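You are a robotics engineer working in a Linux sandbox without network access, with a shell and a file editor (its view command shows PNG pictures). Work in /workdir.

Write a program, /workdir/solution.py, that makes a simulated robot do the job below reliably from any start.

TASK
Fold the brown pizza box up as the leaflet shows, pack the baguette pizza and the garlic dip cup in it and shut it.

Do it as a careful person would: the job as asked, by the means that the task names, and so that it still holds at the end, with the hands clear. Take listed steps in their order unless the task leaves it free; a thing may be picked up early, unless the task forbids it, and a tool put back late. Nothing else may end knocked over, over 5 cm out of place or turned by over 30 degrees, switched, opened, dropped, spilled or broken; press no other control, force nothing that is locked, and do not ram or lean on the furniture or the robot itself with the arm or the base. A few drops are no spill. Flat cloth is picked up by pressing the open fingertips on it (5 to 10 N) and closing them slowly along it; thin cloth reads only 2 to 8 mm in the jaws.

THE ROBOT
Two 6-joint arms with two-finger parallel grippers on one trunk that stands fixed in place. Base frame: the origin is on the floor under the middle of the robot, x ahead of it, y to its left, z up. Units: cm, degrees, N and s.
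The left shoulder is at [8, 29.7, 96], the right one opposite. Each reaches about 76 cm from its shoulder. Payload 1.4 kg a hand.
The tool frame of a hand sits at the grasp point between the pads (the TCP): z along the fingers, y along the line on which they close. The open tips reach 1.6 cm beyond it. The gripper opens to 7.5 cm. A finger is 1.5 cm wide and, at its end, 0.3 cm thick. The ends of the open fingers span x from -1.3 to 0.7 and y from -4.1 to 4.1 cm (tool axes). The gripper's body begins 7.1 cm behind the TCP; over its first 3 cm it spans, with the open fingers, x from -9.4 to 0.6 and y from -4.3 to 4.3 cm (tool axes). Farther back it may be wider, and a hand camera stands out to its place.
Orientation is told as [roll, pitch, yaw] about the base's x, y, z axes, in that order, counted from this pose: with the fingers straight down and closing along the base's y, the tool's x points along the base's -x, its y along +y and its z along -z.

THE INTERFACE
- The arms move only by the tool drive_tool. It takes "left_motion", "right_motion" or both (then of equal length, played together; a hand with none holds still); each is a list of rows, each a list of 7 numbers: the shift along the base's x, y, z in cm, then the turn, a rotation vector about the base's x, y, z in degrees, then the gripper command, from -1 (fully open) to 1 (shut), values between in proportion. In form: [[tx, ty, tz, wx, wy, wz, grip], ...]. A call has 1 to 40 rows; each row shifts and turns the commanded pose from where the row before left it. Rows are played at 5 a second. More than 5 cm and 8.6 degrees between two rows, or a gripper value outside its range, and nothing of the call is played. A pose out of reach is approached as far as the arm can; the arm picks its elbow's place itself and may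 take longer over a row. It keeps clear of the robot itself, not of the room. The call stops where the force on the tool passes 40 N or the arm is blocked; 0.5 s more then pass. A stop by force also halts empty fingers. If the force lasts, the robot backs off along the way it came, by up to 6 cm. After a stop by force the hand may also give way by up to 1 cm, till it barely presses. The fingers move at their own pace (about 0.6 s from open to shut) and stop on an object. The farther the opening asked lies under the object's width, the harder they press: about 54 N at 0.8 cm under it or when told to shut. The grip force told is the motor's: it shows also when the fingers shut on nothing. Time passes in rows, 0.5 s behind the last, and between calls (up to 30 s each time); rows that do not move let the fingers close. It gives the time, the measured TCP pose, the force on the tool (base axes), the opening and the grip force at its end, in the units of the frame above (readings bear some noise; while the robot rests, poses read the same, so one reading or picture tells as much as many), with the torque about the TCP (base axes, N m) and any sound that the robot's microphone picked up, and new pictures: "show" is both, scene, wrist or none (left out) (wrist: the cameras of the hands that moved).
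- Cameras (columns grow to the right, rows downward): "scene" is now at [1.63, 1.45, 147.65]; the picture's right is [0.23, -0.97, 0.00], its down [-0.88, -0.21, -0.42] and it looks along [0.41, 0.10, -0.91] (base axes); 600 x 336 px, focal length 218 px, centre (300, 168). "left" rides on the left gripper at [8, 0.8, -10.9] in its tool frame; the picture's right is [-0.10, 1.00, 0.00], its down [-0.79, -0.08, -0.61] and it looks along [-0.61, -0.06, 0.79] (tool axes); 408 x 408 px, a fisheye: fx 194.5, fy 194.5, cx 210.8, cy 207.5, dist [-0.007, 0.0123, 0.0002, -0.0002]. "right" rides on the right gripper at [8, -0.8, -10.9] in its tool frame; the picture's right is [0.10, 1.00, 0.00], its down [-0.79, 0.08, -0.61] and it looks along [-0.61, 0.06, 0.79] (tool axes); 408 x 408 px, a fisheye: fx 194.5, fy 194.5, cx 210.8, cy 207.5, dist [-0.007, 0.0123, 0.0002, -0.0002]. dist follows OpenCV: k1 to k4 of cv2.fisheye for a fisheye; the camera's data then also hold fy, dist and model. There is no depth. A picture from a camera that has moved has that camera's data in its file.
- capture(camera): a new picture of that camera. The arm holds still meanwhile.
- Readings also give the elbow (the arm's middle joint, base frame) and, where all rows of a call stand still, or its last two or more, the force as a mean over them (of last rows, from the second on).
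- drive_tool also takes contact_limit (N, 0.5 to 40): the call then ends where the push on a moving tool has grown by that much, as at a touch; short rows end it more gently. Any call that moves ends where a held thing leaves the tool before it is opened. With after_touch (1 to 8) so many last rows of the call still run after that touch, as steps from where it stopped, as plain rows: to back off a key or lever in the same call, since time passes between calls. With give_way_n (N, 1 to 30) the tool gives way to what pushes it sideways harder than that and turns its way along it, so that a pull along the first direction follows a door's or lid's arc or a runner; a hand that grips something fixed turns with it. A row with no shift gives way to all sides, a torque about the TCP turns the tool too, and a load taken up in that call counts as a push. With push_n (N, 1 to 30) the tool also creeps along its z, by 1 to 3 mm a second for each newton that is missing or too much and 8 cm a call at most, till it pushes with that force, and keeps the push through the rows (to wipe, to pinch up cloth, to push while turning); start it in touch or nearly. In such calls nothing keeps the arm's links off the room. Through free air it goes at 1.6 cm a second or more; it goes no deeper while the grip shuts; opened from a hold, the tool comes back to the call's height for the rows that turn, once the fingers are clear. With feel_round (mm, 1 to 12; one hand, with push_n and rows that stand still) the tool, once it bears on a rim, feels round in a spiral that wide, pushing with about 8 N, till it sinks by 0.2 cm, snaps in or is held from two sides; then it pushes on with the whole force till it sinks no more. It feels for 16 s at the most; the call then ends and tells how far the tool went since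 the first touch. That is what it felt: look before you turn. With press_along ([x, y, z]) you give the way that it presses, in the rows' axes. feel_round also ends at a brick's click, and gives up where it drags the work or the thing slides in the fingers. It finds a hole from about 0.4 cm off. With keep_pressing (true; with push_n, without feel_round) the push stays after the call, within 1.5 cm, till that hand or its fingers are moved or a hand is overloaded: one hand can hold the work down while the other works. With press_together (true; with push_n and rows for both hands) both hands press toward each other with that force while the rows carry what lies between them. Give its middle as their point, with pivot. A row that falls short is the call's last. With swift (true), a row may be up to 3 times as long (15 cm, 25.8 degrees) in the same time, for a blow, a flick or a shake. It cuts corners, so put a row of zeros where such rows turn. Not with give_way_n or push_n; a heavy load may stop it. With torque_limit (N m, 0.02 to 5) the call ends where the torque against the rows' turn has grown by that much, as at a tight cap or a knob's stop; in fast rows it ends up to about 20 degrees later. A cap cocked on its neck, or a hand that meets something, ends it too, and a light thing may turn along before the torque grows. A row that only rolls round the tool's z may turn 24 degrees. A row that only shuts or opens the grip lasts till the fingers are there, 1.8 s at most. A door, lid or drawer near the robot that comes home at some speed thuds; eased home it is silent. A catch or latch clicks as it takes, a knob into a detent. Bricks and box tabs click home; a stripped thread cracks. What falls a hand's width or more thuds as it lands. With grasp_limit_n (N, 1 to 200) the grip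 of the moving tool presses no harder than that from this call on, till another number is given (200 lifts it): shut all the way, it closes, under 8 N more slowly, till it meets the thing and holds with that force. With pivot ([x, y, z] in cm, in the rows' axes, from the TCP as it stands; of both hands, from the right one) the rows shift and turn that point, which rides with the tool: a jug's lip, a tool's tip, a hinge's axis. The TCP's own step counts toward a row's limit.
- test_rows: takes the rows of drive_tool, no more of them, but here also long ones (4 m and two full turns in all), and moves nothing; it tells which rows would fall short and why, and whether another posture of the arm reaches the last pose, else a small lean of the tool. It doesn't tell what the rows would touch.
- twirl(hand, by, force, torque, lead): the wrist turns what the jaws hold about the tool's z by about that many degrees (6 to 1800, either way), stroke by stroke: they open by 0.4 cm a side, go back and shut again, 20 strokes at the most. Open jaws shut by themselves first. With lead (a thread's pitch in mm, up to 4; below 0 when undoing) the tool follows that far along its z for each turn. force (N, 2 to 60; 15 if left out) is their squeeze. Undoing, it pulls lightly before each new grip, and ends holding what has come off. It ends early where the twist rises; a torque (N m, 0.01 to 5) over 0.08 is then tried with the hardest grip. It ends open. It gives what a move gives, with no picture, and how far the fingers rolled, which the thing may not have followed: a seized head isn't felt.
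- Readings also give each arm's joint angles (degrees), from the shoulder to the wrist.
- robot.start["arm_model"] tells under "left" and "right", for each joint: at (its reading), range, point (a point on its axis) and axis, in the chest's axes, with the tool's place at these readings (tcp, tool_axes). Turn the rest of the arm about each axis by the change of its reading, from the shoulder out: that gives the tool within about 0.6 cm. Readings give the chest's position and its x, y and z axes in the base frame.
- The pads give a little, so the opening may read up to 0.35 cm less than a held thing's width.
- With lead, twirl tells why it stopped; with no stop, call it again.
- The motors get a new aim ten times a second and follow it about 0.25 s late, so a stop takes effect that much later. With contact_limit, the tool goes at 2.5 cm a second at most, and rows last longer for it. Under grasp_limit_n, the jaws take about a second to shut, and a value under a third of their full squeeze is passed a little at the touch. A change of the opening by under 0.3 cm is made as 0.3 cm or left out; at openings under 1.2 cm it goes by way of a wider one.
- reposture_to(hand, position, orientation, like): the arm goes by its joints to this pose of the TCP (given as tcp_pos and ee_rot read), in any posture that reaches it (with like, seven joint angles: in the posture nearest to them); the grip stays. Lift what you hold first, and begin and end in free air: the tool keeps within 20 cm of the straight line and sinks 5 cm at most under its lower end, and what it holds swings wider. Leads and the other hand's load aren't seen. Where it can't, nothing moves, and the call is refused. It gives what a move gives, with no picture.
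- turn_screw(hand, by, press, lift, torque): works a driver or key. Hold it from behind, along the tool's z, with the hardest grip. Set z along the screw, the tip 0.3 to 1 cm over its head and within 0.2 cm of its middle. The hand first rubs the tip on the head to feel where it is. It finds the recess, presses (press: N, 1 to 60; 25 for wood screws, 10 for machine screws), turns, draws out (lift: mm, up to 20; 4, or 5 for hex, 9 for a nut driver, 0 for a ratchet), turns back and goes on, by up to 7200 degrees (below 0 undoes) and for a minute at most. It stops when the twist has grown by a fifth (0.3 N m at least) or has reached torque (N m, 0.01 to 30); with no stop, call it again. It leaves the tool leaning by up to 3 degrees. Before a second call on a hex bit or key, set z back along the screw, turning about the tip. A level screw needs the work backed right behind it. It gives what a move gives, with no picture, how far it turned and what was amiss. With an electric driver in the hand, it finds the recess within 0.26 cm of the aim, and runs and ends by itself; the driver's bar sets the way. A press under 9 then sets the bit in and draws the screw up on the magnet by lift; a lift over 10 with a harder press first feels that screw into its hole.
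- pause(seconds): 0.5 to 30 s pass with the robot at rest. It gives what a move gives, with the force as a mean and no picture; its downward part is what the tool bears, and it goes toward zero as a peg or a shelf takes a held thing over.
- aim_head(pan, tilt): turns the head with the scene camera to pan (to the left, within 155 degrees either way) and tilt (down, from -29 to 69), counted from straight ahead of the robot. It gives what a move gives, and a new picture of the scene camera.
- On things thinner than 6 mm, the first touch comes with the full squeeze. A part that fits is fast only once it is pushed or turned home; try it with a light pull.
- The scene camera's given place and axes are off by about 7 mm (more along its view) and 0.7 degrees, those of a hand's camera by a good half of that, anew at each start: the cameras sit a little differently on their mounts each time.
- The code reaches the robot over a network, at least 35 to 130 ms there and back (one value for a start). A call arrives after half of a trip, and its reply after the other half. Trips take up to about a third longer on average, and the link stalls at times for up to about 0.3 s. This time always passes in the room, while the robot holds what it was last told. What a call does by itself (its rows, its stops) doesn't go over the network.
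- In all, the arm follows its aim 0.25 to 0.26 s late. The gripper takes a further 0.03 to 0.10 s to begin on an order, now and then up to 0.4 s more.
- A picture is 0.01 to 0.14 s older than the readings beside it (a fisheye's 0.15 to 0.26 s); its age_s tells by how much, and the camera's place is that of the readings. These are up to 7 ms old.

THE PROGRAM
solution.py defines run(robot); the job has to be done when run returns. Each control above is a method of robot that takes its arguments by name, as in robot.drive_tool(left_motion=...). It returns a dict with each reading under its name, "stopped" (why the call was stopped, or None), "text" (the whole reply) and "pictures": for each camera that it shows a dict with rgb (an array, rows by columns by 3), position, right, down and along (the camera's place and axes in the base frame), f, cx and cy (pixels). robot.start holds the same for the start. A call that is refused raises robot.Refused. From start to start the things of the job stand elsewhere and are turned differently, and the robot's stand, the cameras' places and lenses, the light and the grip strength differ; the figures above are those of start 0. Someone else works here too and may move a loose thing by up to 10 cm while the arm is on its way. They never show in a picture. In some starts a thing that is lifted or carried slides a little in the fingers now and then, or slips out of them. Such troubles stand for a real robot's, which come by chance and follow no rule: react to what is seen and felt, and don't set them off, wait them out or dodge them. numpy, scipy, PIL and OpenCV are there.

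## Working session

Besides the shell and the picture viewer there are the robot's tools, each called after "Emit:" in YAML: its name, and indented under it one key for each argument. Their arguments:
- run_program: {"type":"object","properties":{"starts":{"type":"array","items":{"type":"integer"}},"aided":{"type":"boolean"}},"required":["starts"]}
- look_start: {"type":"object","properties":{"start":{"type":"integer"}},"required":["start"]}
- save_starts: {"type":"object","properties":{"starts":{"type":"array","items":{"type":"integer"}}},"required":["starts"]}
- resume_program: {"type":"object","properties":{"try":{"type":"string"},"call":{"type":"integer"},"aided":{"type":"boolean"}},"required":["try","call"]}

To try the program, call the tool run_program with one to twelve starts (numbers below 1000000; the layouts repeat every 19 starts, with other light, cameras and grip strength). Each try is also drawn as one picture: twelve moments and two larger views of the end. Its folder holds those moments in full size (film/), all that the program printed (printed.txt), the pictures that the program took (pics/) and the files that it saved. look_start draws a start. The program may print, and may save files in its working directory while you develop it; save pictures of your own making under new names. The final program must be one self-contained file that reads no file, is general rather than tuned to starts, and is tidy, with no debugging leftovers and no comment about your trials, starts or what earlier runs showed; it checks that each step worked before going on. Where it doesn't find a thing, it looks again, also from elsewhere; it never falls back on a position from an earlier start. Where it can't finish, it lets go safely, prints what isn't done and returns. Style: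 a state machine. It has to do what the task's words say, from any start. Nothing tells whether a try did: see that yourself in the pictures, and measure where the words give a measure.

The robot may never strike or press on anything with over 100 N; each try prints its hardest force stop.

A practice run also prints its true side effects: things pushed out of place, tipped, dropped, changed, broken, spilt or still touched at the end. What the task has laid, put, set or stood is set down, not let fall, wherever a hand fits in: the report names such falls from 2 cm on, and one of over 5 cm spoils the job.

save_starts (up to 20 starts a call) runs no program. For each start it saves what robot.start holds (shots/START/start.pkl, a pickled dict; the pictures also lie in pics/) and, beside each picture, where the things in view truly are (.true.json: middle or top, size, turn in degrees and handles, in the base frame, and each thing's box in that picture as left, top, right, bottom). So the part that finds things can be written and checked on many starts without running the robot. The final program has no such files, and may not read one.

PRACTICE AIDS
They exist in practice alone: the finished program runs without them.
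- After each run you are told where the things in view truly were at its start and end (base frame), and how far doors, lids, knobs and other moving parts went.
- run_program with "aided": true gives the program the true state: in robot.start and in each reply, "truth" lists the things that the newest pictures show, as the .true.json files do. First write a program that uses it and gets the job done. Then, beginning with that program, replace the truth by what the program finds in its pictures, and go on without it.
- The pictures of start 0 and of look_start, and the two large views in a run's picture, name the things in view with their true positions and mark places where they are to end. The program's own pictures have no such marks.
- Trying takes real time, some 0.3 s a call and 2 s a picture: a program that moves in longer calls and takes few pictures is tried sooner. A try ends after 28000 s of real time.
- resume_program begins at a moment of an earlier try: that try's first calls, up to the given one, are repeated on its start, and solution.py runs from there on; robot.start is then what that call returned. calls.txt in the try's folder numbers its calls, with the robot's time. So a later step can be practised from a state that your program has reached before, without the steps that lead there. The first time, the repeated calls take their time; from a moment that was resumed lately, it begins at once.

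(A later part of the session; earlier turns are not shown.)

```bash
cd /workdir && cat src/k_food.py src/l_layout.py src/p_job.py
```

```text
# ---------------------------------------------------------------- carrying the food

def grasps(name):
    """Tool poses on a food in its own frame, each with a cost. A far cup is taken flatly and short of its middle."""
    height = 1.9 if name == 'baguette' else 2.2
    usual = [(roll, 0) for roll in (0, 15, -15, 30, -30, -38, -45)]
    for yaw in (0, 180) if name == 'baguette' else range(0, 360, 20):
        for roll, short in usual + [(-45, 1.), (-50, 1.)]:
            for lean in (0, 10, -10):
                R = turn(Z, yaw) @ turn(X, lean) @ FINGERS_DOWN @ turn(Y, roll)
                at = (height - abs(roll) / 90 + abs(lean) / 30) * Z - short * turn(Z, yaw) @ X
                yield frame(R, at), abs(roll) / 100 + abs(lean) / 25 + short / 2


class Carry:
    """Takes a food from one pose to another, as low as the things on the way allow."""
    SAG, HIGH = 1.2, 6.8  # how far it may slide down in the fingers, and the lift that then still clears a wall

    def __init__(self, name, start, end, grasp):
        self.food, self.start, self.end, self.grasp = FOOD[name], start, end, grasp
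        self.release = self.food.width + 1

    def at(self, pose, width=None, lift=0.):
        return Goal(lifted(pose @ self.grasp, lift), width)

    def hover(self):
        return self.at(self.start, OPEN, 5)

    def taking(self):
        return self.at(self.start, OPEN)

    def carrying(self, obstacles):
        """Goals up to a place over the end."""
        count = int(max(np.array(apart(self.start, self.end)) / [2, 8])) + 2
        poses = [between(self.start, self.end, t) for t in np.linspace(0, 1, count)]
        poses = [lifted(pose, self.end[2, 3] - pose[2, 3]) for pose in poses]
        held = np.vstack([self.food.balls, self.food.balls - [0, 0, self.SAG, 0], hand_at(Goal(self.grasp, self.food.width))])
        lifts = [next((lift for lift in (1.8, 3.8, 5.2) if gap(placed_balls(lifted(pose, lift), held), obstacles) > 1), self.HIGH)
                 for pose in poses]
        return [self.at(pose, lift=max(lifts[max(k - 1, 0):k + 2])) for k, pose in enumerate(poses)]

    def setting(self):
        return self.at(self.end, lift=.35)

    def leaving(self):
        return [self.at(self.end, self.release, .35)] * 4 + [self.at(self.end, self.release, 6)]

    def outline(self):
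        return [self.taking(), self.at(self.end, self.release), self.hover(), self.leaving()[-1],
                self.at(between(self.start, self.end, .5), self.food.width, self.HIGH)]


# ---------------------------------------------------------------- sharing out the table

class Layout:
    """Finds places for the box, and for the loose food that is in the way there."""
    # Rectangles in the box's frame as (half width, from v, to v)
    BLANK = [(13.6, -15, 14.4), (9.3, -19.1, 35.6), (12.2, 14, 31.5)]
    WORK = [(15.5, -9, 31), (14, -16.5, 0), (9.5, -20, 37), (6.5, -28, 0)]
    BOX, BOX_WORK = [(9.6, -10, 35.6), (12.2, 14, 31.5)], [(11, -12, 37), (14, 14, 31), (5, -19, 0)]

    def __init__(self, scene):
        self.scene, self.loose = scene, scene.loose()
        self.own, self.work = (self.BLANK, self.WORK) if scene.angles['front'] < 70 else (self.BOX, self.BOX_WORK)
        self.low = scene.clutter[scene.clutter[:, 2] < scene.table + 2]

    @cached_property
    def spots(self):
        return {name: self._spots(name) for name in self.loose}

    @staticmethod
    def outside(rectangles, box, points):
        """Seen from above, how far the points are outside the rectangles."""
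        u, v = np.moveaxis((points[..., :2] - box[:2, 3]) @ box[:2, :2], -1, 0)
        offs = [(abs(u) - half, np.maximum(v0 - v, v - v1)) for half, v0, v1 in rectangles]
        return np.min([np.hypot(np.maximum(a, 0), np.maximum(b, 0)) + np.minimum(np.maximum(a, b), 0) for a, b in offs], 0)

    @staticmethod
    def spine(name, pose):
        """Points along a food's middle; it reaches half its width beyond them."""
        half = (FOOD[name].length - FOOD[name].width) / 2
        return place(pose, np.outer(np.linspace(-half, half, 5), X))[:, :2]

    def _spots(self, name):
        """Poses on the free table, with their spines and their margins to the edges and the clutter."""
        scene, radius = self.scene, FOOD[name].width / 2
        grid = np.mgrid[28:67:1.5, scene.right_edge + radius + .8:14:1.2, 0:180:30 if name == 'baguette' else 180]
        poses = np.array([frame(turn(Z, yaw), [x, y, scene.table]) for x, y, yaw in grid.reshape(3, -1).T])
        spines = np.array([self.spine(name, pose) for pose in poses])
        from_clutter = cdist(spines.reshape(-1, 2), self.low[:, :2]).min(1, initial=99).reshape(-1, 5) - 4
        margins = np.minimum((spines - [scene.front_edge + .5, scene.right_edge]).min(2) + .5, from_clutter).min(1) - radius
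        return poses[margins > 1], spines[margins > 1], margins[margins > 1]

    def _leeway(self, name, spines, station):
        """How far a food is from the work at the station and from the box's way there."""
        ways = [self.outside(self.own, between(self.scene.box, station, t), spines) for t in (.33, .67)]
        return np.min([self.outside(self.work, station, spines), *ways], 0).min(-1) - FOOD[name].width / 2

    def _places(self, name, station, others):
        """Poses for a food, the cheapest first, that keep off the spines of the others."""
        poses, spines, margins = self.spots[name]
        margins = np.minimum(margins, self._leeway(name, spines, station) + .2)
        margins = np.minimum(margins, self.outside(self.own, self.scene.box, spines).min(1) - 2.9)
        for spine in others:
            margins = np.minimum(margins, np.linalg.norm(spines[:, :, None] - spine, axis=-1).min((1, 2)) - 6.8)
        costs = (np.linalg.norm(poses[:, :2, 3] - self.scene.food[name][:2, 3], axis=1) / 60
                 + np.maximum(poses[:, 0, 3] - 55, 0) / 25 + np.maximum(2.5 - margins, 0) / 5)
        return [(poses[k], costs[k]) for k in np.argsort(costs) if margins[k] > .7]

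    def nearer(self, name):
        """Free places within easy reach for a food, each with its cost."""
        poses, spines, margins = self.spots[name]
        margins = np.minimum(margins, self.outside(self.own, self.scene.box, spines).min(1) - 5)
        for each in self.loose:
            spine = self.spine(each, self.scene.food[each])
            margins = np.minimum(margins, np.linalg.norm(spines[:, :, None] - spine, axis=-1).min((1, 2)) - 6.8 * (each != name))
        costs = abs(poses[:, 0, 3] - 42) / 15 + np.linalg.norm(poses[:, :2, 3] - self.scene.food[name][:2, 3], axis=1) / 60
        return [(poses[k], costs[k]) for k in np.argsort(costs) if margins[k] > 1.2]

    def in_the_way(self, station, slack=0.):
        return [name for name in self.loose if self._leeway(name, self.spine(name, self.scene.food[name]), station) < -slack]

    def borne(self, station):
        """How far the spots at which the fingers pin the card lie within the table's edges."""
        return self.scene.within_edges(place(station, [(-7.8, -9, 0), (-7.8, 7, 0), (-7, 23.5, 0), (0, self.own[1][1] - 1.5, 0)]))

    def clearing(self, station):
        """The cost of clearing a station, and the moves for it: each a food with the places that it may go to."""
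        now = {name: self.spine(name, self.scene.food[name]) for name in self.loose}
        in_the_way = self.in_the_way(station)
        if not in_the_way:
            return 0, []
        plans = [(np.inf, [])]
        for order in [in_the_way[:1]] * (len(in_the_way) == 1) + [self.loose, self.loose[::-1]] * (len(self.loose) > 1):
            ends, moves = {name: now[name] for name in self.loose if name not in order}, {}
            for name in sorted(order):  # the long baguette has the first choice
                earlier = [now[n] for n in order[order.index(name) + 1:]]
                moves[name] = self._places(name, station, [*ends.values(), *earlier])
                if not moves[name]:
                    break
                ends[name] = self.spine(name, moves[name][0][0])
            else:
                plans.append((sum(1 + moves[name][0][1] for name in order), [(name, moves[name]) for name in order]))
        return min(plans, key=lambda plan: plan[0])

    def stations(self, near, count=180):
        """Places for the box that the table bears and that can be cleared, the best first."""
        scene, found = self.scene, []
        for x, y, yaw in np.mgrid[34:50:1., 5:22:2., -6:20:4.].reshape(3, -1).T:
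            pose = frame(turn(Z, yaw), [x, y, scene.table])
            if self.borne(pose) > 1:
                cramped = max(2 - self.outside(self.work, pose, self.low).min(initial=99), 0)
                found.append((np.linalg.norm(([x, y, yaw] - near) * [1, .5, .35]) + 3 * cramped, pose))
        found = sorted(found, key=lambda pair: pair[0])[:count]
        found = [(cost + self.clearing(pose)[0], pose) for cost, pose in found]
        return [pose for cost, pose in sorted(found, key=lambda pair: pair[0]) if cost < np.inf]


# ---------------------------------------------------------------- the job

TRAY_STATION, LID_STATION = (40., 15., 2.), (42., 11., 5.)  # the box's x, y and yaw for which the arms best reach these parts
HEAD_VIEWS = ((10, 58), (-10, 55), (28, 52))
STEPS = ('survey', 'make_room', 'raise_sides', 'fold_ears', 'roll_front', 'raise_back', 'fold_lid', 'pack', 'shut')
SIDE_RESTS = [{side: angle} for side in ('side+', 'side-') for angle in (20, 42, 64)]
FRONT_RESTS = [dict(zip(FRONT, angles)) for angles in ((52, 55, 42), (52, 53, 64), (90, 74, 106), (22, 22, 12))]
LID_RESTS = [dict(zip(LID, angles))
             for angles in ((10, 12), (34, 13), (43, 25), (45, 48), (58, 58), (82, 56), (88, 75), (40, 120))]
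SHUT = 172.  # a lid that rests this far down has its flap behind the front wall
MOST_SETBACKS = 7  # in one step


class Job(Folder):
    """The state machine. Each state does what is still missing of its step, checks it, and names the next state."""

    def work(self, state=STEPS[0]):
        setbacks = Counter()
        while state != 'done':
            if state in STEPS:
                self.step = state
            try:
                state = getattr(self, state)()
            except (Setback, self.body.robot.Refused) as trouble:
                print('%s: %s' % (self.step, trouble))
                setbacks[self.step] += 1
                if setbacks[self.step] > MOST_SETBACKS:
                    break
                state = 'recover'
        self.withdraw()
        if state == 'done':
            print('The box is folded, packed and shut.')
        else:
            print('Not done: ' + ', '.join(STEPS[STEPS.index(self.step):]))

    def find_box(self):
        """Clears the view and finds the box, whose loose folds may have sprung elsewhere, and the food."""
        self.withdraw()
        self.sight.box_may_move(1, 3)
        guesses = {'fold_ears': SIDE_RESTS, 'roll_front': FRONT_RESTS * self.front_raised, 'raise_back': LID_RESTS[:4],
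                   'fold_lid': LID_RESTS[:4], 'pack': LID_RESTS,
                   'shut': [{**rest, 'flap': 66} for rest in LID_RESTS] + [LidShut.HOME]}.get(self.step, ())
        for pan, tilt in HEAD_VIEWS:
            self.body.aim_head(pan, tilt)
            shot = self.sight.shoot('scene')
            if self.sight.reconsider(shot, guesses):
                self.spot_food(shot)
                return shot
        raise Setback('the box is not in sight')

    def recover(self):
        self.find_box()
        return self.step

    def survey(self):
        map_bench(self.sight, self.find_box())
        for hand, v in zip(HANDS, (10, -2)):
            for azimuth, slant, yaw in ((0, 10, 0), (45, 25, 50), (-45, 25, -50), (180, 15, 0)):
                sights = [(slanted(azimuth, slant), 0)] + [(slanted(a, s), .2 + s / 200) for a in (-40, 0, 40) for s in (20, 40)]
                if self.view([hand], place(self.scene.box, [0, v, 0]), 28, sights, (yaw - 25, yaw, yaw + 25)):
                    self.look(hand)
            self.mover.park(hand)
        shot = self.look('scene')
        if shot is None:
            raise Setback('the box is not in sight')
        self.spot_food(shot)
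        map_bench(self.sight, shot)
        return 'make_room'

    def make_room(self):
        for name in set(FOOD) - set(self.scene.food):
            self.find_closely(name)
        if not self.slide_near(TRAY_STATION):
            raise Setback('there is no room to work in')
        return 'raise_sides'

    def raise_sides(self):
        for name in ('side+', 'side-'):
            self.crease(name, 84.5, 152)
        return 'fold_ears'

    def fold_ears(self):
        for ear in EARS:
            self.sweep_ear(ear, *((70, 143) if ear[0] == 'f' else (76, 150)))
        for name in ('side+', 'side-'):
            self.straighten(name)
        for ear in EARS:  # one that was only wedged against the floor may have come free
            self.sight.may_bend(14, **{ear: 1})
        self.inspect(*EARS, within=3.5)
        if min(map(self.scene.angles.get, EARS)) < 64:
            raise Setback('an ear has sprung back')
        return 'roll_front'

    def roll_front(self):
        if self.front_raised:
            self.find_front()
        if self.scene.angles['front'] < Roll.RAISED:
            self.crease('inner', 13, 60)
        self.roll_over()
        self.press_tabs()
        self.withdraw()
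        self.sight.lock(**dict(zip(FRONT + ('side+', 'side-'), (89.4, 86, 93, 89.5, 89.5, 89, 89))))
        return 'raise_back'

    def raise_back(self):
        if self.scene.opened() < LidPush.LOWEST:
            self.slide_near(LID_STATION)
        self.lift_lid()
        return 'fold_lid'

    def fold_lid(self):
        for name in ('wing+', 'wing-'):
            self.fold_in(name, 84, 154, 7)
        self.fold_in('flap', 60, 122, 1)
        self.planned(self.plan_shut)  # the box is best moved while it is empty
        return 'pack'

    def pack(self):
        for _ in range(7):
            self.find_box()
            for name in FOOD:
                self.find_closely(name)
                if not self.inside(name):
                    self.scene.packed.discard(name)
                    self.bring(name, self.berths(name))
                    break
                self.scene.packed.add(name)
            else:
                return 'shut'
        raise Setback('the food does not lie well in the box')

    def shut(self):
        for _ in range(4):
            self.sight.may_bend(5, lid=1)
            self.inspect('lid', 'back', within=2)
            if self.scene.opened() >= SHUT:
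                return 'done'
            self.shut_lid()
            self.find_box()
        raise Setback('the lid does not stay shut')


def run(robot):
    Job(robot).work()
```

```bash
cd /workdir && cat src/m_work.py
```

```text
# ---------------------------------------------------------------- working by sight

def slanted(azimuth, slant):
    return np.array([sin(slant) * cos(azimuth), sin(slant) * sin(azimuth), -cos(slant)])


class Worker:
    """The skills that the steps of the job share: looking, holding, sliding the box and carrying food."""

    def __init__(self, robot):
        self.body, self.scene = Body(robot), Scene()
        self.sight, self.mover = Sight(self.body, self.scene), Mover(self.body, self.scene)
        self.holding = {}

    # Looking

    def look(self, camera):
        shot = self.sight.shoot(camera)
        return shot if self.sight.observe(shot) else None

    def sees_box(self, hand):
        return bool(self.look(hand) or self.look('scene'))

    def view(self, hands, target, distance, sights, yaws=range(-90, 91, 30)):
        """Takes a hand to where it sees the target along one of the sights, each given with its cost."""
        options = [Option(hand, view, cost + self.mover.way(hand, view.pose) / 60 + abs(yaw - np.mean(yaws)) / 400)
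                   for sight, cost in sights for yaw in yaws for view in [Viewpoint(target, distance, sight, yaw)]
                   for hand in hands if hand not in self.mover.busy and view.pose[2, 3] > self.scene.table + 5]
        option = self.mover.choose(options, self.scene.obstacles() + [0, 0, 0, 1.5])
        if option:
            self.mover.travel(option.hand, option.move.pose, OPEN)
        return option

    def inspect(self, *names, within=2., hands=HANDS):
        """Measures folds, from other places too if one picture leaves them in doubt."""
        used = []
        for _ in range(2 + len(names)):
            name = max(names, key=self.sight.spread)
            if self.sight.spread(name) < within:
                return
            target = place(self.scene.box @ panel_frames(self.scene.angles)[name], SCATTER[name].mean(0))
            sights = [-Z] + [slanted(azimuth, slant) for azimuth in range(0, 360, 45) for slant in (20, 40)]
            marks = np.array([self.sight.telling(target - 23 * sight, name) for sight in sights])
            repeats = np.array([sum(np.linalg.norm(sight - s) < .4 for n, s in used if n == name) for sight in sights])
            costs = 1 - marks / marks.max() + repeats / 2
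            option = self.view(hands, target, 23, list(zip(sights, costs)))
            if option is None:
                break
            used.append((name, option.move.pose[:3, :3] @ turn(Y, -10)[:, 2]))
            self.look(option.hand)
        if max(map(self.sight.spread, names)) > 2 * within:
            self.sight.may_bend(20, **{name: 1})
            raise Setback('cannot see how the %s stands' % name)

    def approach(self, option):
        """Goes to hover over the box and takes its bearings from there; tells whether the box is still in its place."""
        before, hand, goal = self.scene.box, option.hand, option.move.hover()
        self.mover.make_way(option)
        self.mover.travel(hand, goal.pose, goal.width)
        if not self.sees_box(hand):
            raise Setback('the box is not where it was')
        return self.near_enough(before, self.scene.box, 1.25)

    def spot_food(self, shot):
        """Notes the food that a picture of the whole bench shows in a new place."""
        scene, eye = self.scene, self.sight.camera(shot)[:3, 3]
        for name in set(FOOD) - (scene.packed & set(scene.food)):
            known = scene.food.get(name)
            pose = find_food(self.sight, shot, name, scene.table + CARD * (name in scene.packed))
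            if pose is None or known is not None and behind(shot.hiding, eye, place(pose, FOOD[name].balls[:, :3]), 1.5).any():
                continue
            if known is None or cdist(Layout.spine(name, known), Layout.spine(name, pose)).min(1).max() > 2:
                scene.food[name] = pose

    def find_closely(self, name):
        """Measures a food from above with a hand's camera."""
        for attempt in range(3):
            if attempt or name not in self.scene.food:
                self.scene.food.pop(name, None)
                for hand in HANDS:
                    self.mover.park(hand)
                self.body.aim_head(*HEAD_VIEWS[attempt])
                self.spot_food(self.sight.shoot('scene'))
            if name in self.scene.food:
                spot = self.scene.food[name][:3, 3]
                sights = [(-Z, 0)] + [(slanted(azimuth, slant), slant / 80)
                                      for azimuth in range(-90, 91, 45) for slant in (20, 40)]
                option = self.view(HANDS, spot, 25, sights)
                if option and self.see_food(option.hand, name) is not None:
                    return self.scene.food[name]
        raise Setback('the %s is not in sight' % name)

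    def see_food(self, hand, name, held=False):
        """Looks for a food round its last known pose."""
        scene, shot = self.scene, self.sight.shoot(hand)
        self.sight.observe(shot, span=0)
        near = scene.food[name]
        pose = find_food(self.sight, shot, name, near[2, 3] if held else scene.table + CARD * over_floor(scene.box, near), near)
        if pose is not None:
            ray = unit(pose[:3, 3] - self.sight.camera(shot)[:3, 3])
            away = unit(ray * [1, 1, 0])
            farther = (pose - near)[:3, 3] @ away
            if abs(farther) < 2:  # a flat view tells the distance badly
                pose[:3, 3] -= farther * max(1 - (ray[2] / .6) ** 2, 0) * away
            scene.food[name] = pose
        return pose

    # Holding the box

    def own_side(self, hand):
        """The ways from the box to this hand's end of it and to its shoulder."""
        box = self.scene.box
        return [(1 if hand == 'left' else -1) * box[:3, 1], unit((SHOULDER[hand] - box[:3, 3]) * [1, 1, 0])]

    def plan_hold(self, hand, spots, force, avoid, least, leans=(20, 35), without=()):
        """A way to hold the box down at one of the spots that keeps off the spheres `avoid`."""
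        presses = [(Press(self.scene.box, R, spot, force), cost + .1 * k)
                   for k, spot in enumerate(spots) for R, cost in free_axes(self.own_side(hand), leans)]
        options = [Option(hand, press, cost + max(3 - room, 0) / 2) for press, cost in presses
                   for room in [gap(taken_by(hand, press.landing()[-1]), avoid)] if room > .8]
        return self.mover.choose(options, self.scene.obstacles(without), least=least)

    def hold(self, option):
        """Puts a hand on the box; tells whether the box was still in its place for that."""
        hand, press = option.hand, option.move
        if not self.approach(option):
            return False
        press.box, self.holding[hand] = self.scene.box, press
        self.mover.busy.add(hand)
        self.body.move(hand, press.hover(), press.landing()[0], speed=2.5)
        if not self.body.move(hand, *press.landing()[1:], speed=.7, wait=1):
            raise Setback('the %s hand cannot hold the box down' % hand)
        if self.body.pose(hand)[2, 3] < press.goal().pose[2, 3] - 1.5:
            raise Setback('the %s hand has slipped off the box' % hand)
        return True

    def reseat(self, hand):
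        """Sets a holding hand down anew if it has come to rest beside its spot."""
        press = self.holding[hand]
        spot = press.spot
        for _ in range(2):
            off = (press.bearing(self.body.pose(hand)) - spot) * [1, 1, 0]
            if abs(off[1]) < .25:
                return
            self.body.move(hand, press.goal(), press.goal(1))
            press.spot = press.spot - off
            self.body.move(hand, *press.landing(), speed=.7, wait=1)

    def set_up(self, planner):
        """Plans a move with a hold, puts the one hand on the box and the other over its place; gives the move's option."""
        for _ in range(4):
            option, hold = self.planned(planner)
            if self.hold(hold) and self.approach(option):
                return option
            self.let_go()
        raise Setback('the box does not stay in its place')

    def let_go(self, hands=HANDS):
        for hand in filter(self.holding.get, hands):
            self.body.move(hand, *self.holding.pop(hand).leaving())
            self.mover.busy.discard(hand)

    # Placing the box

    def plan_slide(self, station):
        scene = self.scene
        aboard = np.vstack([scene.box_balls(), scene.food_balls(scene.loose())])
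        lid = scene.box_balls(set(PANELS) - set(LID))
        spots = [(0, 4), (0, 0), (3, 4), (-3, 4)]
        if scene.packed:
            spots = [(u, v) for u in (0, 3, -3, 5.5, -5.5) for v in (4, 0, -3, -5.5, 6)]
        slides = [(Slide(scene.box, station, (u, v), yaw, roll, spread),
                   abs(roll) / 60 + abs(v - 4) / 30 + abs(u) / 15 + (OPEN - spread) / 5)
                  for u, v in spots for yaw in range(-120, 121, 30) for roll in (0, 15, -15, 30) for spread in (OPEN, 3.5)]
        options = [Option(hand, slide, cost) for slide, cost in slides if gap(hand_at(slide.goal(0)), aboard) > .4
                   for hand in HANDS if all(gap(taken_by(hand, goal), lid) > 1.5 for goal in (slide.hover(), slide.goal(0)))]
        return self.mover.choose(options, np.vstack([scene.food_balls(scene.packed), scene.clutter]))

    @staticmethod
    def near_enough(box, station, slack=1.):
        shift, spin = apart(box, station)
        return shift < 1.2 * slack and spin < 3.5 * slack

    def slide(self, station):
        """Draws the box to a station, after taking the food out of its way."""
        for _ in range(4):
            shift, spin = apart(self.scene.box, station)
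            self.clear(station)
            if self.near_enough(self.scene.box, station):
                return
            option = self.plan_slide(station) or self.plan_slide(between(self.scene.box, station, .5))
            if option is None:
                raise Setback('cannot slide the box')
            hand, slide = option.hand, option.move
            if not self.approach(option):
                continue
            slide.start = self.scene.box @ slide.grip
            self.body.move(hand, slide.landing()[0], speed=2.5)
            if self.body.move(hand, *slide.landing()[1:], speed=.7, wait=1):
                self.body.move(hand, *slide.drawing(), speed=1, spin=2, wait=2)
            self.body.move(hand, *slide.leaving(), wait=1)
            self.sight.box_may_move(1 + shift / 10, 2 + spin / 5, slide.box_at(1))
            if not self.look('scene') and not self.look(hand):
                raise Setback('lost sight of the box')
            self.look(hand)

    def slide_near(self, wanted):
        """Draws the box to the best station near this x, y and yaw; tells whether there is one."""
        stations = Layout(self.scene).stations(np.array(wanted))
        if stations:
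            self.slide(stations[0])
        return bool(stations)

    def stations(self, count=180):
        """Places for the box, the nearest to its present one first."""
        here = self.scene.box
        return Layout(self.scene).stations(np.r_[here[:2, 3], atan(here[1, 0], here[0, 0])], count)

    def tend_bench(self):
        """Makes room again if somebody has moved the box or the food."""
        self.spot_food(self.sight.shoot('scene'))
        layout = Layout(self.scene)
        if layout.in_the_way(self.scene.box, 1.5) or layout.borne(self.scene.box) < -.5:
            for station in self.stations()[:1]:
                self.slide(station)

    def station_for(self, planner, least, count):
        """One of the `count` nearest places at which the planner finds a move with that ease."""
        here = self.scene.box
        try:
            for self.scene.box in self.stations(count)[::count // 60]:
                if not self.near_enough(here, self.scene.box, 1.4) and planner(least):
                    return self.scene.box
            return None
        finally:
            self.scene.box = here

    def planned(self, planner):
        """The planner's choice; if the arms cannot do it here, the box is first slid to where they can."""
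        self.tend_bench()
        for _ in range(3):
            plan = planner(0.)
            if plan:
                return plan
            station = self.station_for(planner, .35, 180)
            station = self.station_for(planner, .05, 600) if station is None else station
            if station is None:
                break
            self.slide(station)
        raise Setback('the arms cannot reach for the next move')

    # Carrying food

    def clear(self, station):
        """Sets aside the food that is in the way of the work at this station."""
        for _ in range(4):
            for name in Layout(self.scene).in_the_way(station):
                self.find_closely(name)
            moves = Layout(self.scene).clearing(station)[1]
            if not moves:
                return
            self.bring(*moves[0])

    def plan_carry(self, name, places):
        """The best way to take a food to one of the places, each given with its cost."""
        scene, start = self.scene, self.scene.food[name]
        snug = np.vstack([scene.box_balls(), scene.food_balls([name])])
        ends = [(end, cost + apart(start, end)[1] / 400) for pose, cost in places[:12] + places[12::len(places) // 12 + 1]
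                for yaw in range(0, 360, 180 if name == 'baguette' else 30) for end in [pose @ frame(turn(Z, yaw), 0 * Z)]]
        options = [Option(hand, Carry(name, start, end, grasp), cost + extra) for hand in HANDS for grasp, cost in grasps(name)
                   if self.mover.ease(hand, [Goal(start @ grasp, OPEN)], scene.clutter, 0, snug) > 0 for end, extra in ends]
        return self.mover.choose(options, scene.clutter, snug)

    def bring(self, name, places):
        """Carries a food to one of the places or, if no one grip does for that, nearer."""
        option = self.plan_carry(name, places) or self.plan_carry(name, Layout(self.scene).nearer(name))
        if option is None:
            raise Setback('no way to carry the ' + name)
        self.mover.make_way(option)
        self.pick(option.hand, name, option.move)
        self.put(option.hand, name, option.move)

    def pick(self, hand, name, carry):
        self.mover.travel(hand, carry.hover().pose, OPEN)
        seen = self.see_food(hand, name)
        if seen is None or apart(carry.start, seen)[0] > 2 or apart(carry.start, seen)[1] > 12:
            raise Setback('the %s has been moved' % name)
        carry.start = seen
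        self.body.move(hand, carry.hover(), carry.at(seen, OPEN, 2.5))
        if not self.body.move(hand, carry.taking(), speed=.8, wait=1):
            raise Setback('the fingers do not get round the ' + name)
        self.body.move(hand, Goal(width=carry.food.grip), wait=12, grasp_limit_n=carry.food.squeeze)
        for _ in range(3):
            if self.body.width(hand) > carry.food.grip + .65:  # the fingertips drag on the table
                carry.grasp = lifted(carry.grasp, .4)
                self.body.move(hand, carry.at(seen, carry.food.grip), wait=12, grasp_limit_n=carry.food.squeeze)
        self.check_held(hand, name)

    def put(self, hand, name, carry):
        """Sets the held food down at the carry's end or, if it cannot get there or the box has gone from there, where it lay."""
        scene, body, box, grasp = self.scene, self.body, self.scene.box, carry.grasp
        width, squeeze = body.width(hand), body.squeeze(hand)
        for end in (carry.end, carry.end, carry.end, carry.start, carry.start):
            packing = over_floor(box, end)
            carry = Carry(name, body.pose(hand) @ inverse(carry.grasp), end, carry.grasp)
            arrived = body.move(hand, *carry.carrying(scene.obstacles([name])), speed=1.5, spin=6, wait=2)
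            self.check_held(hand, name)
            if body.squeeze(hand) < .6 * squeeze or body.width(hand) < width - .15:
                carry.grasp = lifted(grasp, Carry.SAG)  # it has slid down, and must not be pressed on to the floor
            scene.food[name] = held = body.pose(hand) @ inverse(carry.grasp)
            if arrived and (not packing or self.sees_box(hand) and self.near_enough(box, scene.box, 1.25)):
                break
        seen = self.see_food(hand, name, held=True)  # it may have slid along the fingers
        if seen is not None and apart(held, seen)[0] < 4:
            carry.grasp = inverse(seen) @ body.pose(hand)
        body.move(hand, carry.at(carry.end, lift=held[2, 3] - carry.end[2, 3]), carry.setting(), speed=.8, wait=2)
        body.move(hand, *carry.leaving(), wait=1)
        scene.food[name] = carry.end
        self.see_food(hand, name)

    def check_held(self, hand, name):
        if self.body.squeeze(hand) < .6 or self.body.width(hand) > FOOD[name].width + .3:
            self.body.move(hand, Goal(width=OPEN), wait=4)
            del self.scene.food[name]
            raise Setback('the %s is not in the fingers' % name)

    # Leaving off

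    def withdraw(self):
        """Lifts both hands off the work and takes them out of the way."""
        self.let_go()
        for hand in HANDS:
            pose = self.body.pose(hand)
            if pose[2, 3] < self.scene.table + 10:
                self.body.move(hand, Goal(lifted(pose, self.scene.table + 10 - pose[2, 3])), wait=2)
        for hand in HANDS * 2:  # one may be in the other's way at first
            with suppress(Setback):
                self.mover.park(hand)
```

```bash
cd /workdir && cat src/n_folder.py
```

```text
# ---------------------------------------------------------------- the steps of the folding

ROLLS = (0, -15, 15, -28, 28)


class Folder(Worker):
    """Plans and carries out each kind of fold."""

    def __init__(self, robot):
        super().__init__(robot)
        self.misses = Counter()  # strokes that left their flap as it was
        self.front_raised = False

    def bend_of(self, name):
        return sum(self.scene.angles[panel] for panel in FLAPS[name].panels)

    def plan_stroke(self, name, goal, least):
        flap, bend = FLAPS[name], self.bend_of(name)
        needed = .6 if bend > 65 and goal < 100 else 1
        rolls = ROLLS[:1] if bend < 7.5 and len(flap.panels) == 1 else ROLLS  # only a level fingertip catches a flat edge
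        strokes = [(Stroke(self.scene.box, flap, bend, goal, along, roll, flip, needed * effort),
                    3 * (1 - effort) + abs(roll) / 70 + abs(along) / 25)
                   for flip in (1, -1) for roll in rolls for along in (0, -flap.spread, flap.spread) for effort in (1, .92)]
        options = [Option(hand, stroke, cost + self.mover.way(hand, stroke.hover().pose) / 150
                          + .4 * self.misses[name, hand, stroke.choices[:3]])
                   for stroke, cost in strokes if self.scene.within_edges(stroke.tip) > 2.2 + 3 * least for hand in HANDS]
        moving = flap.panels + (EARS if name.startswith('side') else ())
        return self.mover.choose(options, self.scene.obstacles(moving), least=least)

    def stroke(self, name, goal):
        """One stroke towards the overbend `goal`; gives the bend that it aimed at."""
        flap, body = FLAPS[name], self.body
        option = self.planned(lambda least: self.plan_stroke(name, goal, least))
        if not self.approach(option):
            return 0
        hand, stroke = option.hand, Stroke(self.scene.box, flap, option.move.bend, goal, *option.move.choices)
        body.move(hand, stroke.hover(), stroke.landing()[0], speed=2.5)
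        down = body.move(hand, *stroke.landing()[1:], speed=.6, wait=1)
        stroke.anchor(body.pose(hand), body.width(hand))
        if down and body.move(hand, *stroke.taking(), speed=.6, wait=4, grasp_limit_n=8):
            if stroke.bend < 30 and body.squeeze(hand) > 4:
                stroke.feel(body.pose(hand), body.width(hand))
            body.move(hand, *stroke.bending(), speed=1.3, spin=3.5, wait=25 if stroke.end > 135 else 3,
                      grasp_limit_n=stroke.squeeze)
        body.move(hand, *stroke.leaving(), wait=1)
        self.sight.box_may_move(.3, 1)
        self.sight.expect(max(stroke.gain() / 2, 5), **{flap.panels[-1]: stroke.bend + .8 * stroke.gain()})
        if name.startswith('side') and stroke.end > 140:  # the floor has bent its ears back
            self.sight.expect(4.5, **dict.fromkeys(ears_of(name), EarSweep.SPLAYED))
        self.inspect(flap.panels[-1], hands=[hand])
        self.misses[name, hand, stroke.choices[:3]] += self.bend_of(name) < stroke.bend + .3 * stroke.gain()
        return stroke.end

    def crease(self, name, wanted, goal):
        """Strokes a flap until it stays bent by `wanted`; `goal` is the overbend that should do it."""
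        for _ in range(14):
            self.inspect(FLAPS[name].panels[-1])
            before = self.bend_of(name)
            if before >= wanted:
                return
            if self.stroke(name, goal) >= goal and self.bend_of(name) > min(before + 2, wanted - 8):
                goal = min(goal + (wanted + 2 - self.bend_of(name)) / .58, 168)
        raise Setback('the %s does not stay bent' % name)

    def straighten(self, side):
        """Brings a side upright again that the work on its ears has pushed out."""
        for least in (84, 81, 79):
            self.inspect(side)
            if self.bend_of(side) < least:
                self.stroke(side, 92)

    # The ears

    def plan_ear(self, ear, end, least):
        scene, hand = self.scene, 'left' if ear[0] == 'b' else 'right'
        side, (away, home) = 'side' + ear[-1], self.own_side(hand)
        out = (1 if ear[-1] == '+' else -1) * scene.box[:3, 0]
        axes = [(R, cost + .3 * (R[:, 2] @ away > -.1))
                for R, cost in free_axes([away, unit(away + out), out, home], (10, 20, 30))]
        room = scene.obstacles((ear, side)), scene.box_balls(set(PANELS) - {side}), least
        starts = [(sweep, cost, sweep.tipping()) for R, cost in axes for sweep in [EarSweep(scene, ear, 85, R, R)]]
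        first = self.mover.choose([Option(hand, sweep, cost + 2 * tipping) for sweep, cost, tipping in starts
                                   if tipping < sweep.MOST_TIPPING], *room)
        if first is None:
            return None
        R0 = first.move.R0
        turns = [np.degrees(Rotation.from_matrix(R @ R0.T).magnitude()) for R, _ in axes]
        whole = self.mover.choose([Option(hand, sweep, cost / 2 + by / 200 + sweep.touch(end)[3] / 3)
                                   for (R, cost), by in zip(axes, turns) if by < 110
                                   for sweep in [EarSweep(scene, ear, end, R0, R)]], *room)
        spots = [(0, v if hand == 'right' else -v, CARD) for v in (4, 7)]
        hold = whole and self.plan_hold(other(hand), spots, -20 * Z, swept(whole), least)
        return hold and (whole, hold)

    def sweep_ear(self, ear, wanted, end):
        scene, body, sight, side = self.scene, self.body, self.sight, 'side' + ear[-1]
        for _ in range(5):
            self.inspect(ear, side, within=3)
            if scene.angles[ear] >= wanted:
                return
            if scene.angles[side] < 72 and max(map(scene.angles.get, ears_of(side))) < 30:
                self.crease(side, 82, 150)
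            elif scene.angles[side] < 72:
                self.straighten(side)
            hand, planned, _ = self.set_up(lambda least: self.plan_ear(ear, end, least))
            sweep = EarSweep(scene, ear, end, planned.R0, planned.R1)
            if body.move(hand, *sweep.starting(), speed=1.2):
                body.move(hand, *sweep.ending(), speed=1.2, wait=10)
            body.move(hand, *sweep.leaving(), wait=1)
            sight.box_may_move(.3, 1.5)
            sight.may_bend(5, **{side: 1})
            sight.expect(28, **{ear: 58})
            self.let_go()
            self.inspect(ear, side, within=3)
            if scene.angles[ear] > 50:
                end = min(end + (wanted + 4 - scene.angles[ear]) / .58, 172)
        raise Setback('an ear does not stay in')

    # The front wall

    def plan_ridge(self, avoid, least, shift=0., force=30.):
        """A press of the left hand on the front wall's top that keeps off the spheres `avoid`."""
        u, v = self.scene.box[:3, :2].T
        options = [Option('left', RidgePress(self.scene.box, R, along, shift, force), 2 * cost + (1 + R[:, 0] @ v))
                   for along in (7, 5) for R, cost in free_axes([v, unit(v + u)], (10, 20, 30)) if R[:, 0] @ v < -.7]
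        return self.mover.choose(options, np.vstack([self.scene.obstacles(FRONT), avoid]), least=least)

    def plan_roll(self, least):
        scene = self.scene
        for u in (-5, -3):
            roll = self.mover.choose([Option('right', Roll(scene, u, roll), abs(roll + 20) / 70) for roll in (0, -15, -22, -28)],
                                     scene.obstacles(FRONT), least=least)
            spots = [(u / 2, v, CARD) for v in (4, 7)]
            hold = roll and self.plan_hold('left', spots, -26 * Z - 4 * scene.box[:3, 1], swept(roll), least)
            if hold and self.plan_ridge(taken_by('right', roll.move.pinching()) + [0, 0, 0, 1.8], least):
                return roll, hold
        return None

    def roll_over(self):
        """Raises the front wall and turns the inner wall down; the right hand is left holding the two together."""
        body = self.body
        hand, roll, _ = self.set_up(self.plan_roll)
        roll.box, self.front_raised = self.scene.box, True
        body.move(hand, roll.hover(), roll.landing()[0])
        body.move(hand, *roll.landing()[1:], speed=.7, wait=2)
        body.move(hand, *roll.raising(), speed=1, spin=3, wait=1)
        over, stalls = roll.over, 0
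        while over < 140 and stalls < 3:
            goals = [roll.turning(o, min(o / 10, 8) + 2.5 * stalls) for o in np.linspace(over, over + 22, 3)[1:]]
            body.move(hand, *goals, speed=.8, spin=3, wait=2, grasp_limit_n=20)
            over, before = roll.turned(body.pose(hand), body.width(hand)), over
            stalls += over < before + 5
        if over > 115:
            self.pinch_wall(hand, roll)
        self.holding[hand] = roll
        self.mover.busy.add(hand)
        self.sight.box_may_move(.4, 1.5)
        if not .5 < body.width(hand) < 1.5:
            self.let_go([hand])
            raise Setback('the inner wall does not roll over')
        self.let_go(['left'])
        self.sight.expect(1.5, **{'front': 89.5, 'top': 78, 'inner': 102, 'fear+': 90, 'fear-': 90, 'side+': 89, 'side-': 89})

    def pinch_wall(self, hand, roll):
        """Shuts the jaws on the two walls: hard if the tabs scrape along the floor, then so lightly that they can sink."""
        body = self.body
        if body.width(hand) > 1.6:
            body.move(hand, roll.straddling(), speed=.6, spin=3, wait=4)
        for squeeze in (14, 22, 30, 36, 42):
            body.move(hand, roll.pinching(), speed=.4, spin=3, wait=6, grasp_limit_n=squeeze)
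            if body.width(hand) < 1.15:
                break
        if body.squeeze(hand) > 17:
            body.move(hand, roll.pinching(opening=1.4), wait=3)
        body.move(hand, roll.pinching(8, Roll.HELD), wait=6, grasp_limit_n=14)

    def press_tabs(self):
        """Presses on the wall's top until both tabs have clicked into their slots."""
        for shift, force in ((0, 25), (0, 31), (.35, 31), (-.35, 31), (0, 34), (.7, 31), (-.7, 31)):
            press = self.body.clicks < 2 and self.plan_ridge(NOTHING, -.5, shift, force)
            if press:
                with suppress(Setback):
                    if self.hold(press):
                        self.body.pause(1 if self.body.clicks > 1 else 6)
                self.let_go(['left'])
        if self.body.clicks < 2:
            raise Setback('the tabs do not click')

    def find_front(self):
        """Measures the front wall after it has been let go unlocked."""
        for name, spread in zip(FRONT, (6, 2, 9, 6, 6)):
            self.sight.may_bend(spread, **{name: 1})
        self.inspect('front', 'inner', within=4)

    # The back wall

    def with_floor_held(self, option, avoid, least):
        """A move of the left hand on the lid, with a hold of the right one on the tray's floor."""
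        spots = [(0, -2, CARD), (3, -2, CARD), (0, -4, CARD), (3, -4.5, CARD)]
        hold = option and self.plan_hold('right', spots, -20 * Z, np.vstack([avoid, swept(option)]), least, (20, 35, 45))
        return hold and (option, hold)

    def plan_lid(self, least):
        scene = self.scene
        obstacles = scene.obstacles(LID)
        push = self.mover.choose([Option('left', LidPush(scene, 130, u, rolls, 1), cost + abs(u) / 20)
                                  for u in (0, 3, -3) for rolls, cost in LidPush.ROLLS], obstacles, least=least)
        move = push
        if push and scene.opened() < LidPush.LOWEST:
            move = self.mover.choose([Option('left', LidLift(scene, top, roll, flip), abs(roll) / 100 + (80 - top) / 30)
                                      for top in (80, 70, 60) for roll in ROLLS for flip in (1, -1)], obstacles, least=least)
        return move and self.with_floor_held(move, np.vstack([scene.lid_balls(100, 115, 132), swept(push)]), least)

    def lift_lid(self):
        """Bends the back wall and the lid up past upright; they then stay raised at a slant."""
        scene, body, sight = self.scene, self.body, self.sight
        for attempt in range(5):
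            if scene.opened() > 38:
                break
            if scene.opened() < LidPush.LOWEST:
                self.crease('flap', 9 + 3 * attempt, 33 + 6 * attempt)  # only so that a fingertip gets under it
            hand, move, _ = self.set_up(self.plan_lid)
            move.box = scene.box
            if isinstance(move, LidLift):
                body.move(hand, move.hover(), move.taking()[0])
                if body.move(hand, *move.taking()[1:], speed=.5, wait=1):
                    body.move(hand, Goal(width=0.), wait=6, grasp_limit_n=20)
                    body.move(hand, *move.lifting(), spin=5, wait=8)
                    body.move(hand, *move.lowering(), spin=5, wait=1)
                body.move(hand, *move.leaving())
                sight.expect(3, back=14, lid=5)
            else:
                body.move(hand, *move.pushing(), spin=5, wait=40)
                body.move(hand, *move.leaving(55), speed=3, wait=1)
                sight.expect(5, back=40, lid=22)
            sight.box_may_move(.3, 1.5)
            sight.may_bend(8, back=1, lid=.2)
            sight.may_bend(3, flap=1)
            self.let_go()
            self.inspect('back', 'lid', within=3)
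        if scene.opened() <= 38 or scene.angles['back'] < 23:
            raise Setback('the back wall does not stay up')

    # The wings and the flap

    def plan_fold(self, name, goal, least):
        scene, bend, side = self.scene, self.scene.angles[name], 1 if name[-1] == '+' else -1
        if name == 'flap':
            moves = [(FlapTurn(scene, goal, roll, flip), abs(roll) / 100) for roll in (*ROLLS, 38, -38) for flip in (1, -1)]
        else:  # the wrist cannot roll all the way in one grip; for the second one, the hand faces the other way
            grips = ([(side, 105, slants) for slants in ((5, 5), (-18, 5), (-18, 20), (-26, 5))] if bend < 45 else
                     [(-side, goal, slants) for slants in ((22, 22), (22, 14), (35, 14), (10, 22))])
            moves = [(WingTurn(scene, name, flip, bend + lag, end, carry, slants, way_in),
                      lag / 50 + abs(carry) / 60 + np.ptp(slants) / 100)
                     for flip, end, slants in grips for lag in (0, 15, 30, 42) for carry in (0, 15, -15, 30)
                     for way_in in WingTurn.WAYS_IN]
        option = self.mover.choose([Option('left', move, cost) for move, cost in moves], scene.obstacles(LID), least=least)
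        return self.with_floor_held(option, scene.lid_balls(60, 90), least)

    def close_in(self, hand, move):
        """Takes the open jaws round a panel, and makes up for how far the arm comes to rest off its aim."""
        move.aim_at(self.scene)
        wanted = move.taking()[-1].pose
        arrived = self.body.move(hand, *move.taking(), speed=1.2, spin=4, wait=2)
        for _ in range(2):
            miss = (wanted - self.body.pose(hand))[:3, 3]
            if arrived and .2 < np.linalg.norm(miss) < 1.5:
                move.box = frame(np.eye(3), miss) @ move.box
                arrived = self.body.move(hand, move.taking()[-1], wait=3)
        return arrived

    def fold_in(self, name, wanted, goal, seconds):
        """Bends a wing or the flap of the raised lid until it stays bent by `wanted`.

        An overbend to `goal` that is held for so many `seconds` should do it.
        """
        scene, body, sight = self.scene, self.body, self.sight
        for _ in range(6):
            self.inspect(name, 'back', 'lid')
            before, followed = scene.angles[name], False
            if before >= wanted:
                return
            hand, move, _ = self.set_up(lambda least: self.plan_fold(name, goal, least))
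            if self.close_in(hand, move):
                body.move(hand, Goal(width=0.), wait=6, grasp_limit_n=36)
                if body.move(hand, *move.bending(), speed=1, spin=4, wait=5 * seconds):
                    followed = body.width(hand) < .5
                    body.move(hand, *move.easing(), speed=1, spin=5, wait=1)
                body.move(hand, Goal(width=move.WIDE), wait=3)
            body.move(hand, *move.leaving(), speed=1.5, spin=5, wait=1)
            sight.box_may_move(.3, 1.5)
            sight.may_bend(4, back=1, lid=.2)
            sight.may_bend(7, flap=1)
            sight.expect(max((move.rest - before) / 2, 5), **{name: before + .8 * (move.rest - before)})
            self.let_go()
            self.inspect(name, 'back', 'lid')
            if followed and move.end >= goal and scene.angles[name] > wanted - 8:
                goal = min(goal + (wanted + 2 - scene.angles[name]) / .58, 160)
        raise Setback('the %s does not stay bent' % name)

    # Shutting

    def plan_shut(self, least):
        scene = self.scene
        for u in (3.5, -3.5):
            shut = self.mover.choose([Option('left', LidShut(scene, u, rolls, 1), cost) for rolls, cost in LidPush.ROLLS],
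                                     np.vstack([scene.food_balls(), scene.clutter]), least=least)
            hold = shut and self.plan_hold('right', [(-2.2 * u, -8.8, 4.65)], -12 * Z,
                                           np.vstack([scene.lid_balls(130, 145, 160), swept(shut)]), least, (40, 50, 58), FRONT)
            if hold:
                return shut, hold
        return None

    def shut_lid(self):
        """Leads the flap in and presses the lid home; it backs out if the hand on the front wall loses its hold."""
        body = self.body
        hand, shut, _ = self.set_up(self.plan_shut)
        self.reseat('right')
        shut.box, seat, gone = self.scene.box, body.pose('right'), []
        body.move(hand, *shut.pushing(), spin=5, wait=3)
        for goals in (shut.reaching(), shut.bending(), shut.entering()):
            gone += goals
            if not body.move(hand, *goals, speed=1, spin=4, wait=2, grasp_limit_n=12) or apart(seat, body.pose('right'))[0] > 1.1:
                body.move(hand, *gone[::-1], speed=1, spin=4)
                break
        else:
            self.let_go()
            body.move(hand, *shut.closing(), speed=.6, spin=4, wait=45)
            body.move(hand, shut.pressing(0), shut.pressing(0, 1.5), speed=.4)
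        body.move(hand, *shut.leaving(78), speed=3, wait=1)
        self.sight.expect(1, **shut.SPRUNG)  # the hands must get clear even if the lid has followed them up
        self.withdraw()
        self.sight.expect(1.2, **shut.HOME)

    # Packing

    def inside(self, name):
        """Tells whether the food lies on the box's floor, clear of the walls."""
        spine = place(inverse(self.scene.box), np.c_[Layout.spine(name, self.scene.food[name]), np.zeros(5)])
        return abs(spine[:, :2] - [0, .2]).max() + FOOD[name].width / 2 < 8.3

    def berths(self, name):
        """Places in the box for a food, each with its cost. The baguette has most room aslant, off the middle."""
        if name == 'baguette':
            spots = [(*(side * np.clip(room, 0, 3) * [1 if yaw > 90 else -1, 1]), yaw, .8 * max(-room.min(), 0))
                     for yaw in (0, 22, 45, 68, 90, 112, 135, 158) for side in (1, -1)
                     for room in [4.4 - 4.9 * abs(np.array([cos(yaw), sin(yaw)]))]]
        else:
            taken = place(inverse(self.scene.box), np.c_[Layout.spine('baguette', self.scene.food['baguette']), np.zeros(5)])
            spots = [(u, v, 0, max(7.8 - room, 0) / 3 + np.hypot(u, v) / 20)
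                     for u in np.linspace(-4.3, 4.3, 5) for v in np.linspace(-4.3, 4.3, 5)
                     for room in [cdist([(u, v + .4)], taken[:, :2]).min()] if room > 6.1]
        return [(self.scene.box @ frame(turn(Z, yaw), [u, v + .4, CARD]), cost)
                for u, v, yaw, cost in sorted(spots, key=lambda spot: spot[3])]
```

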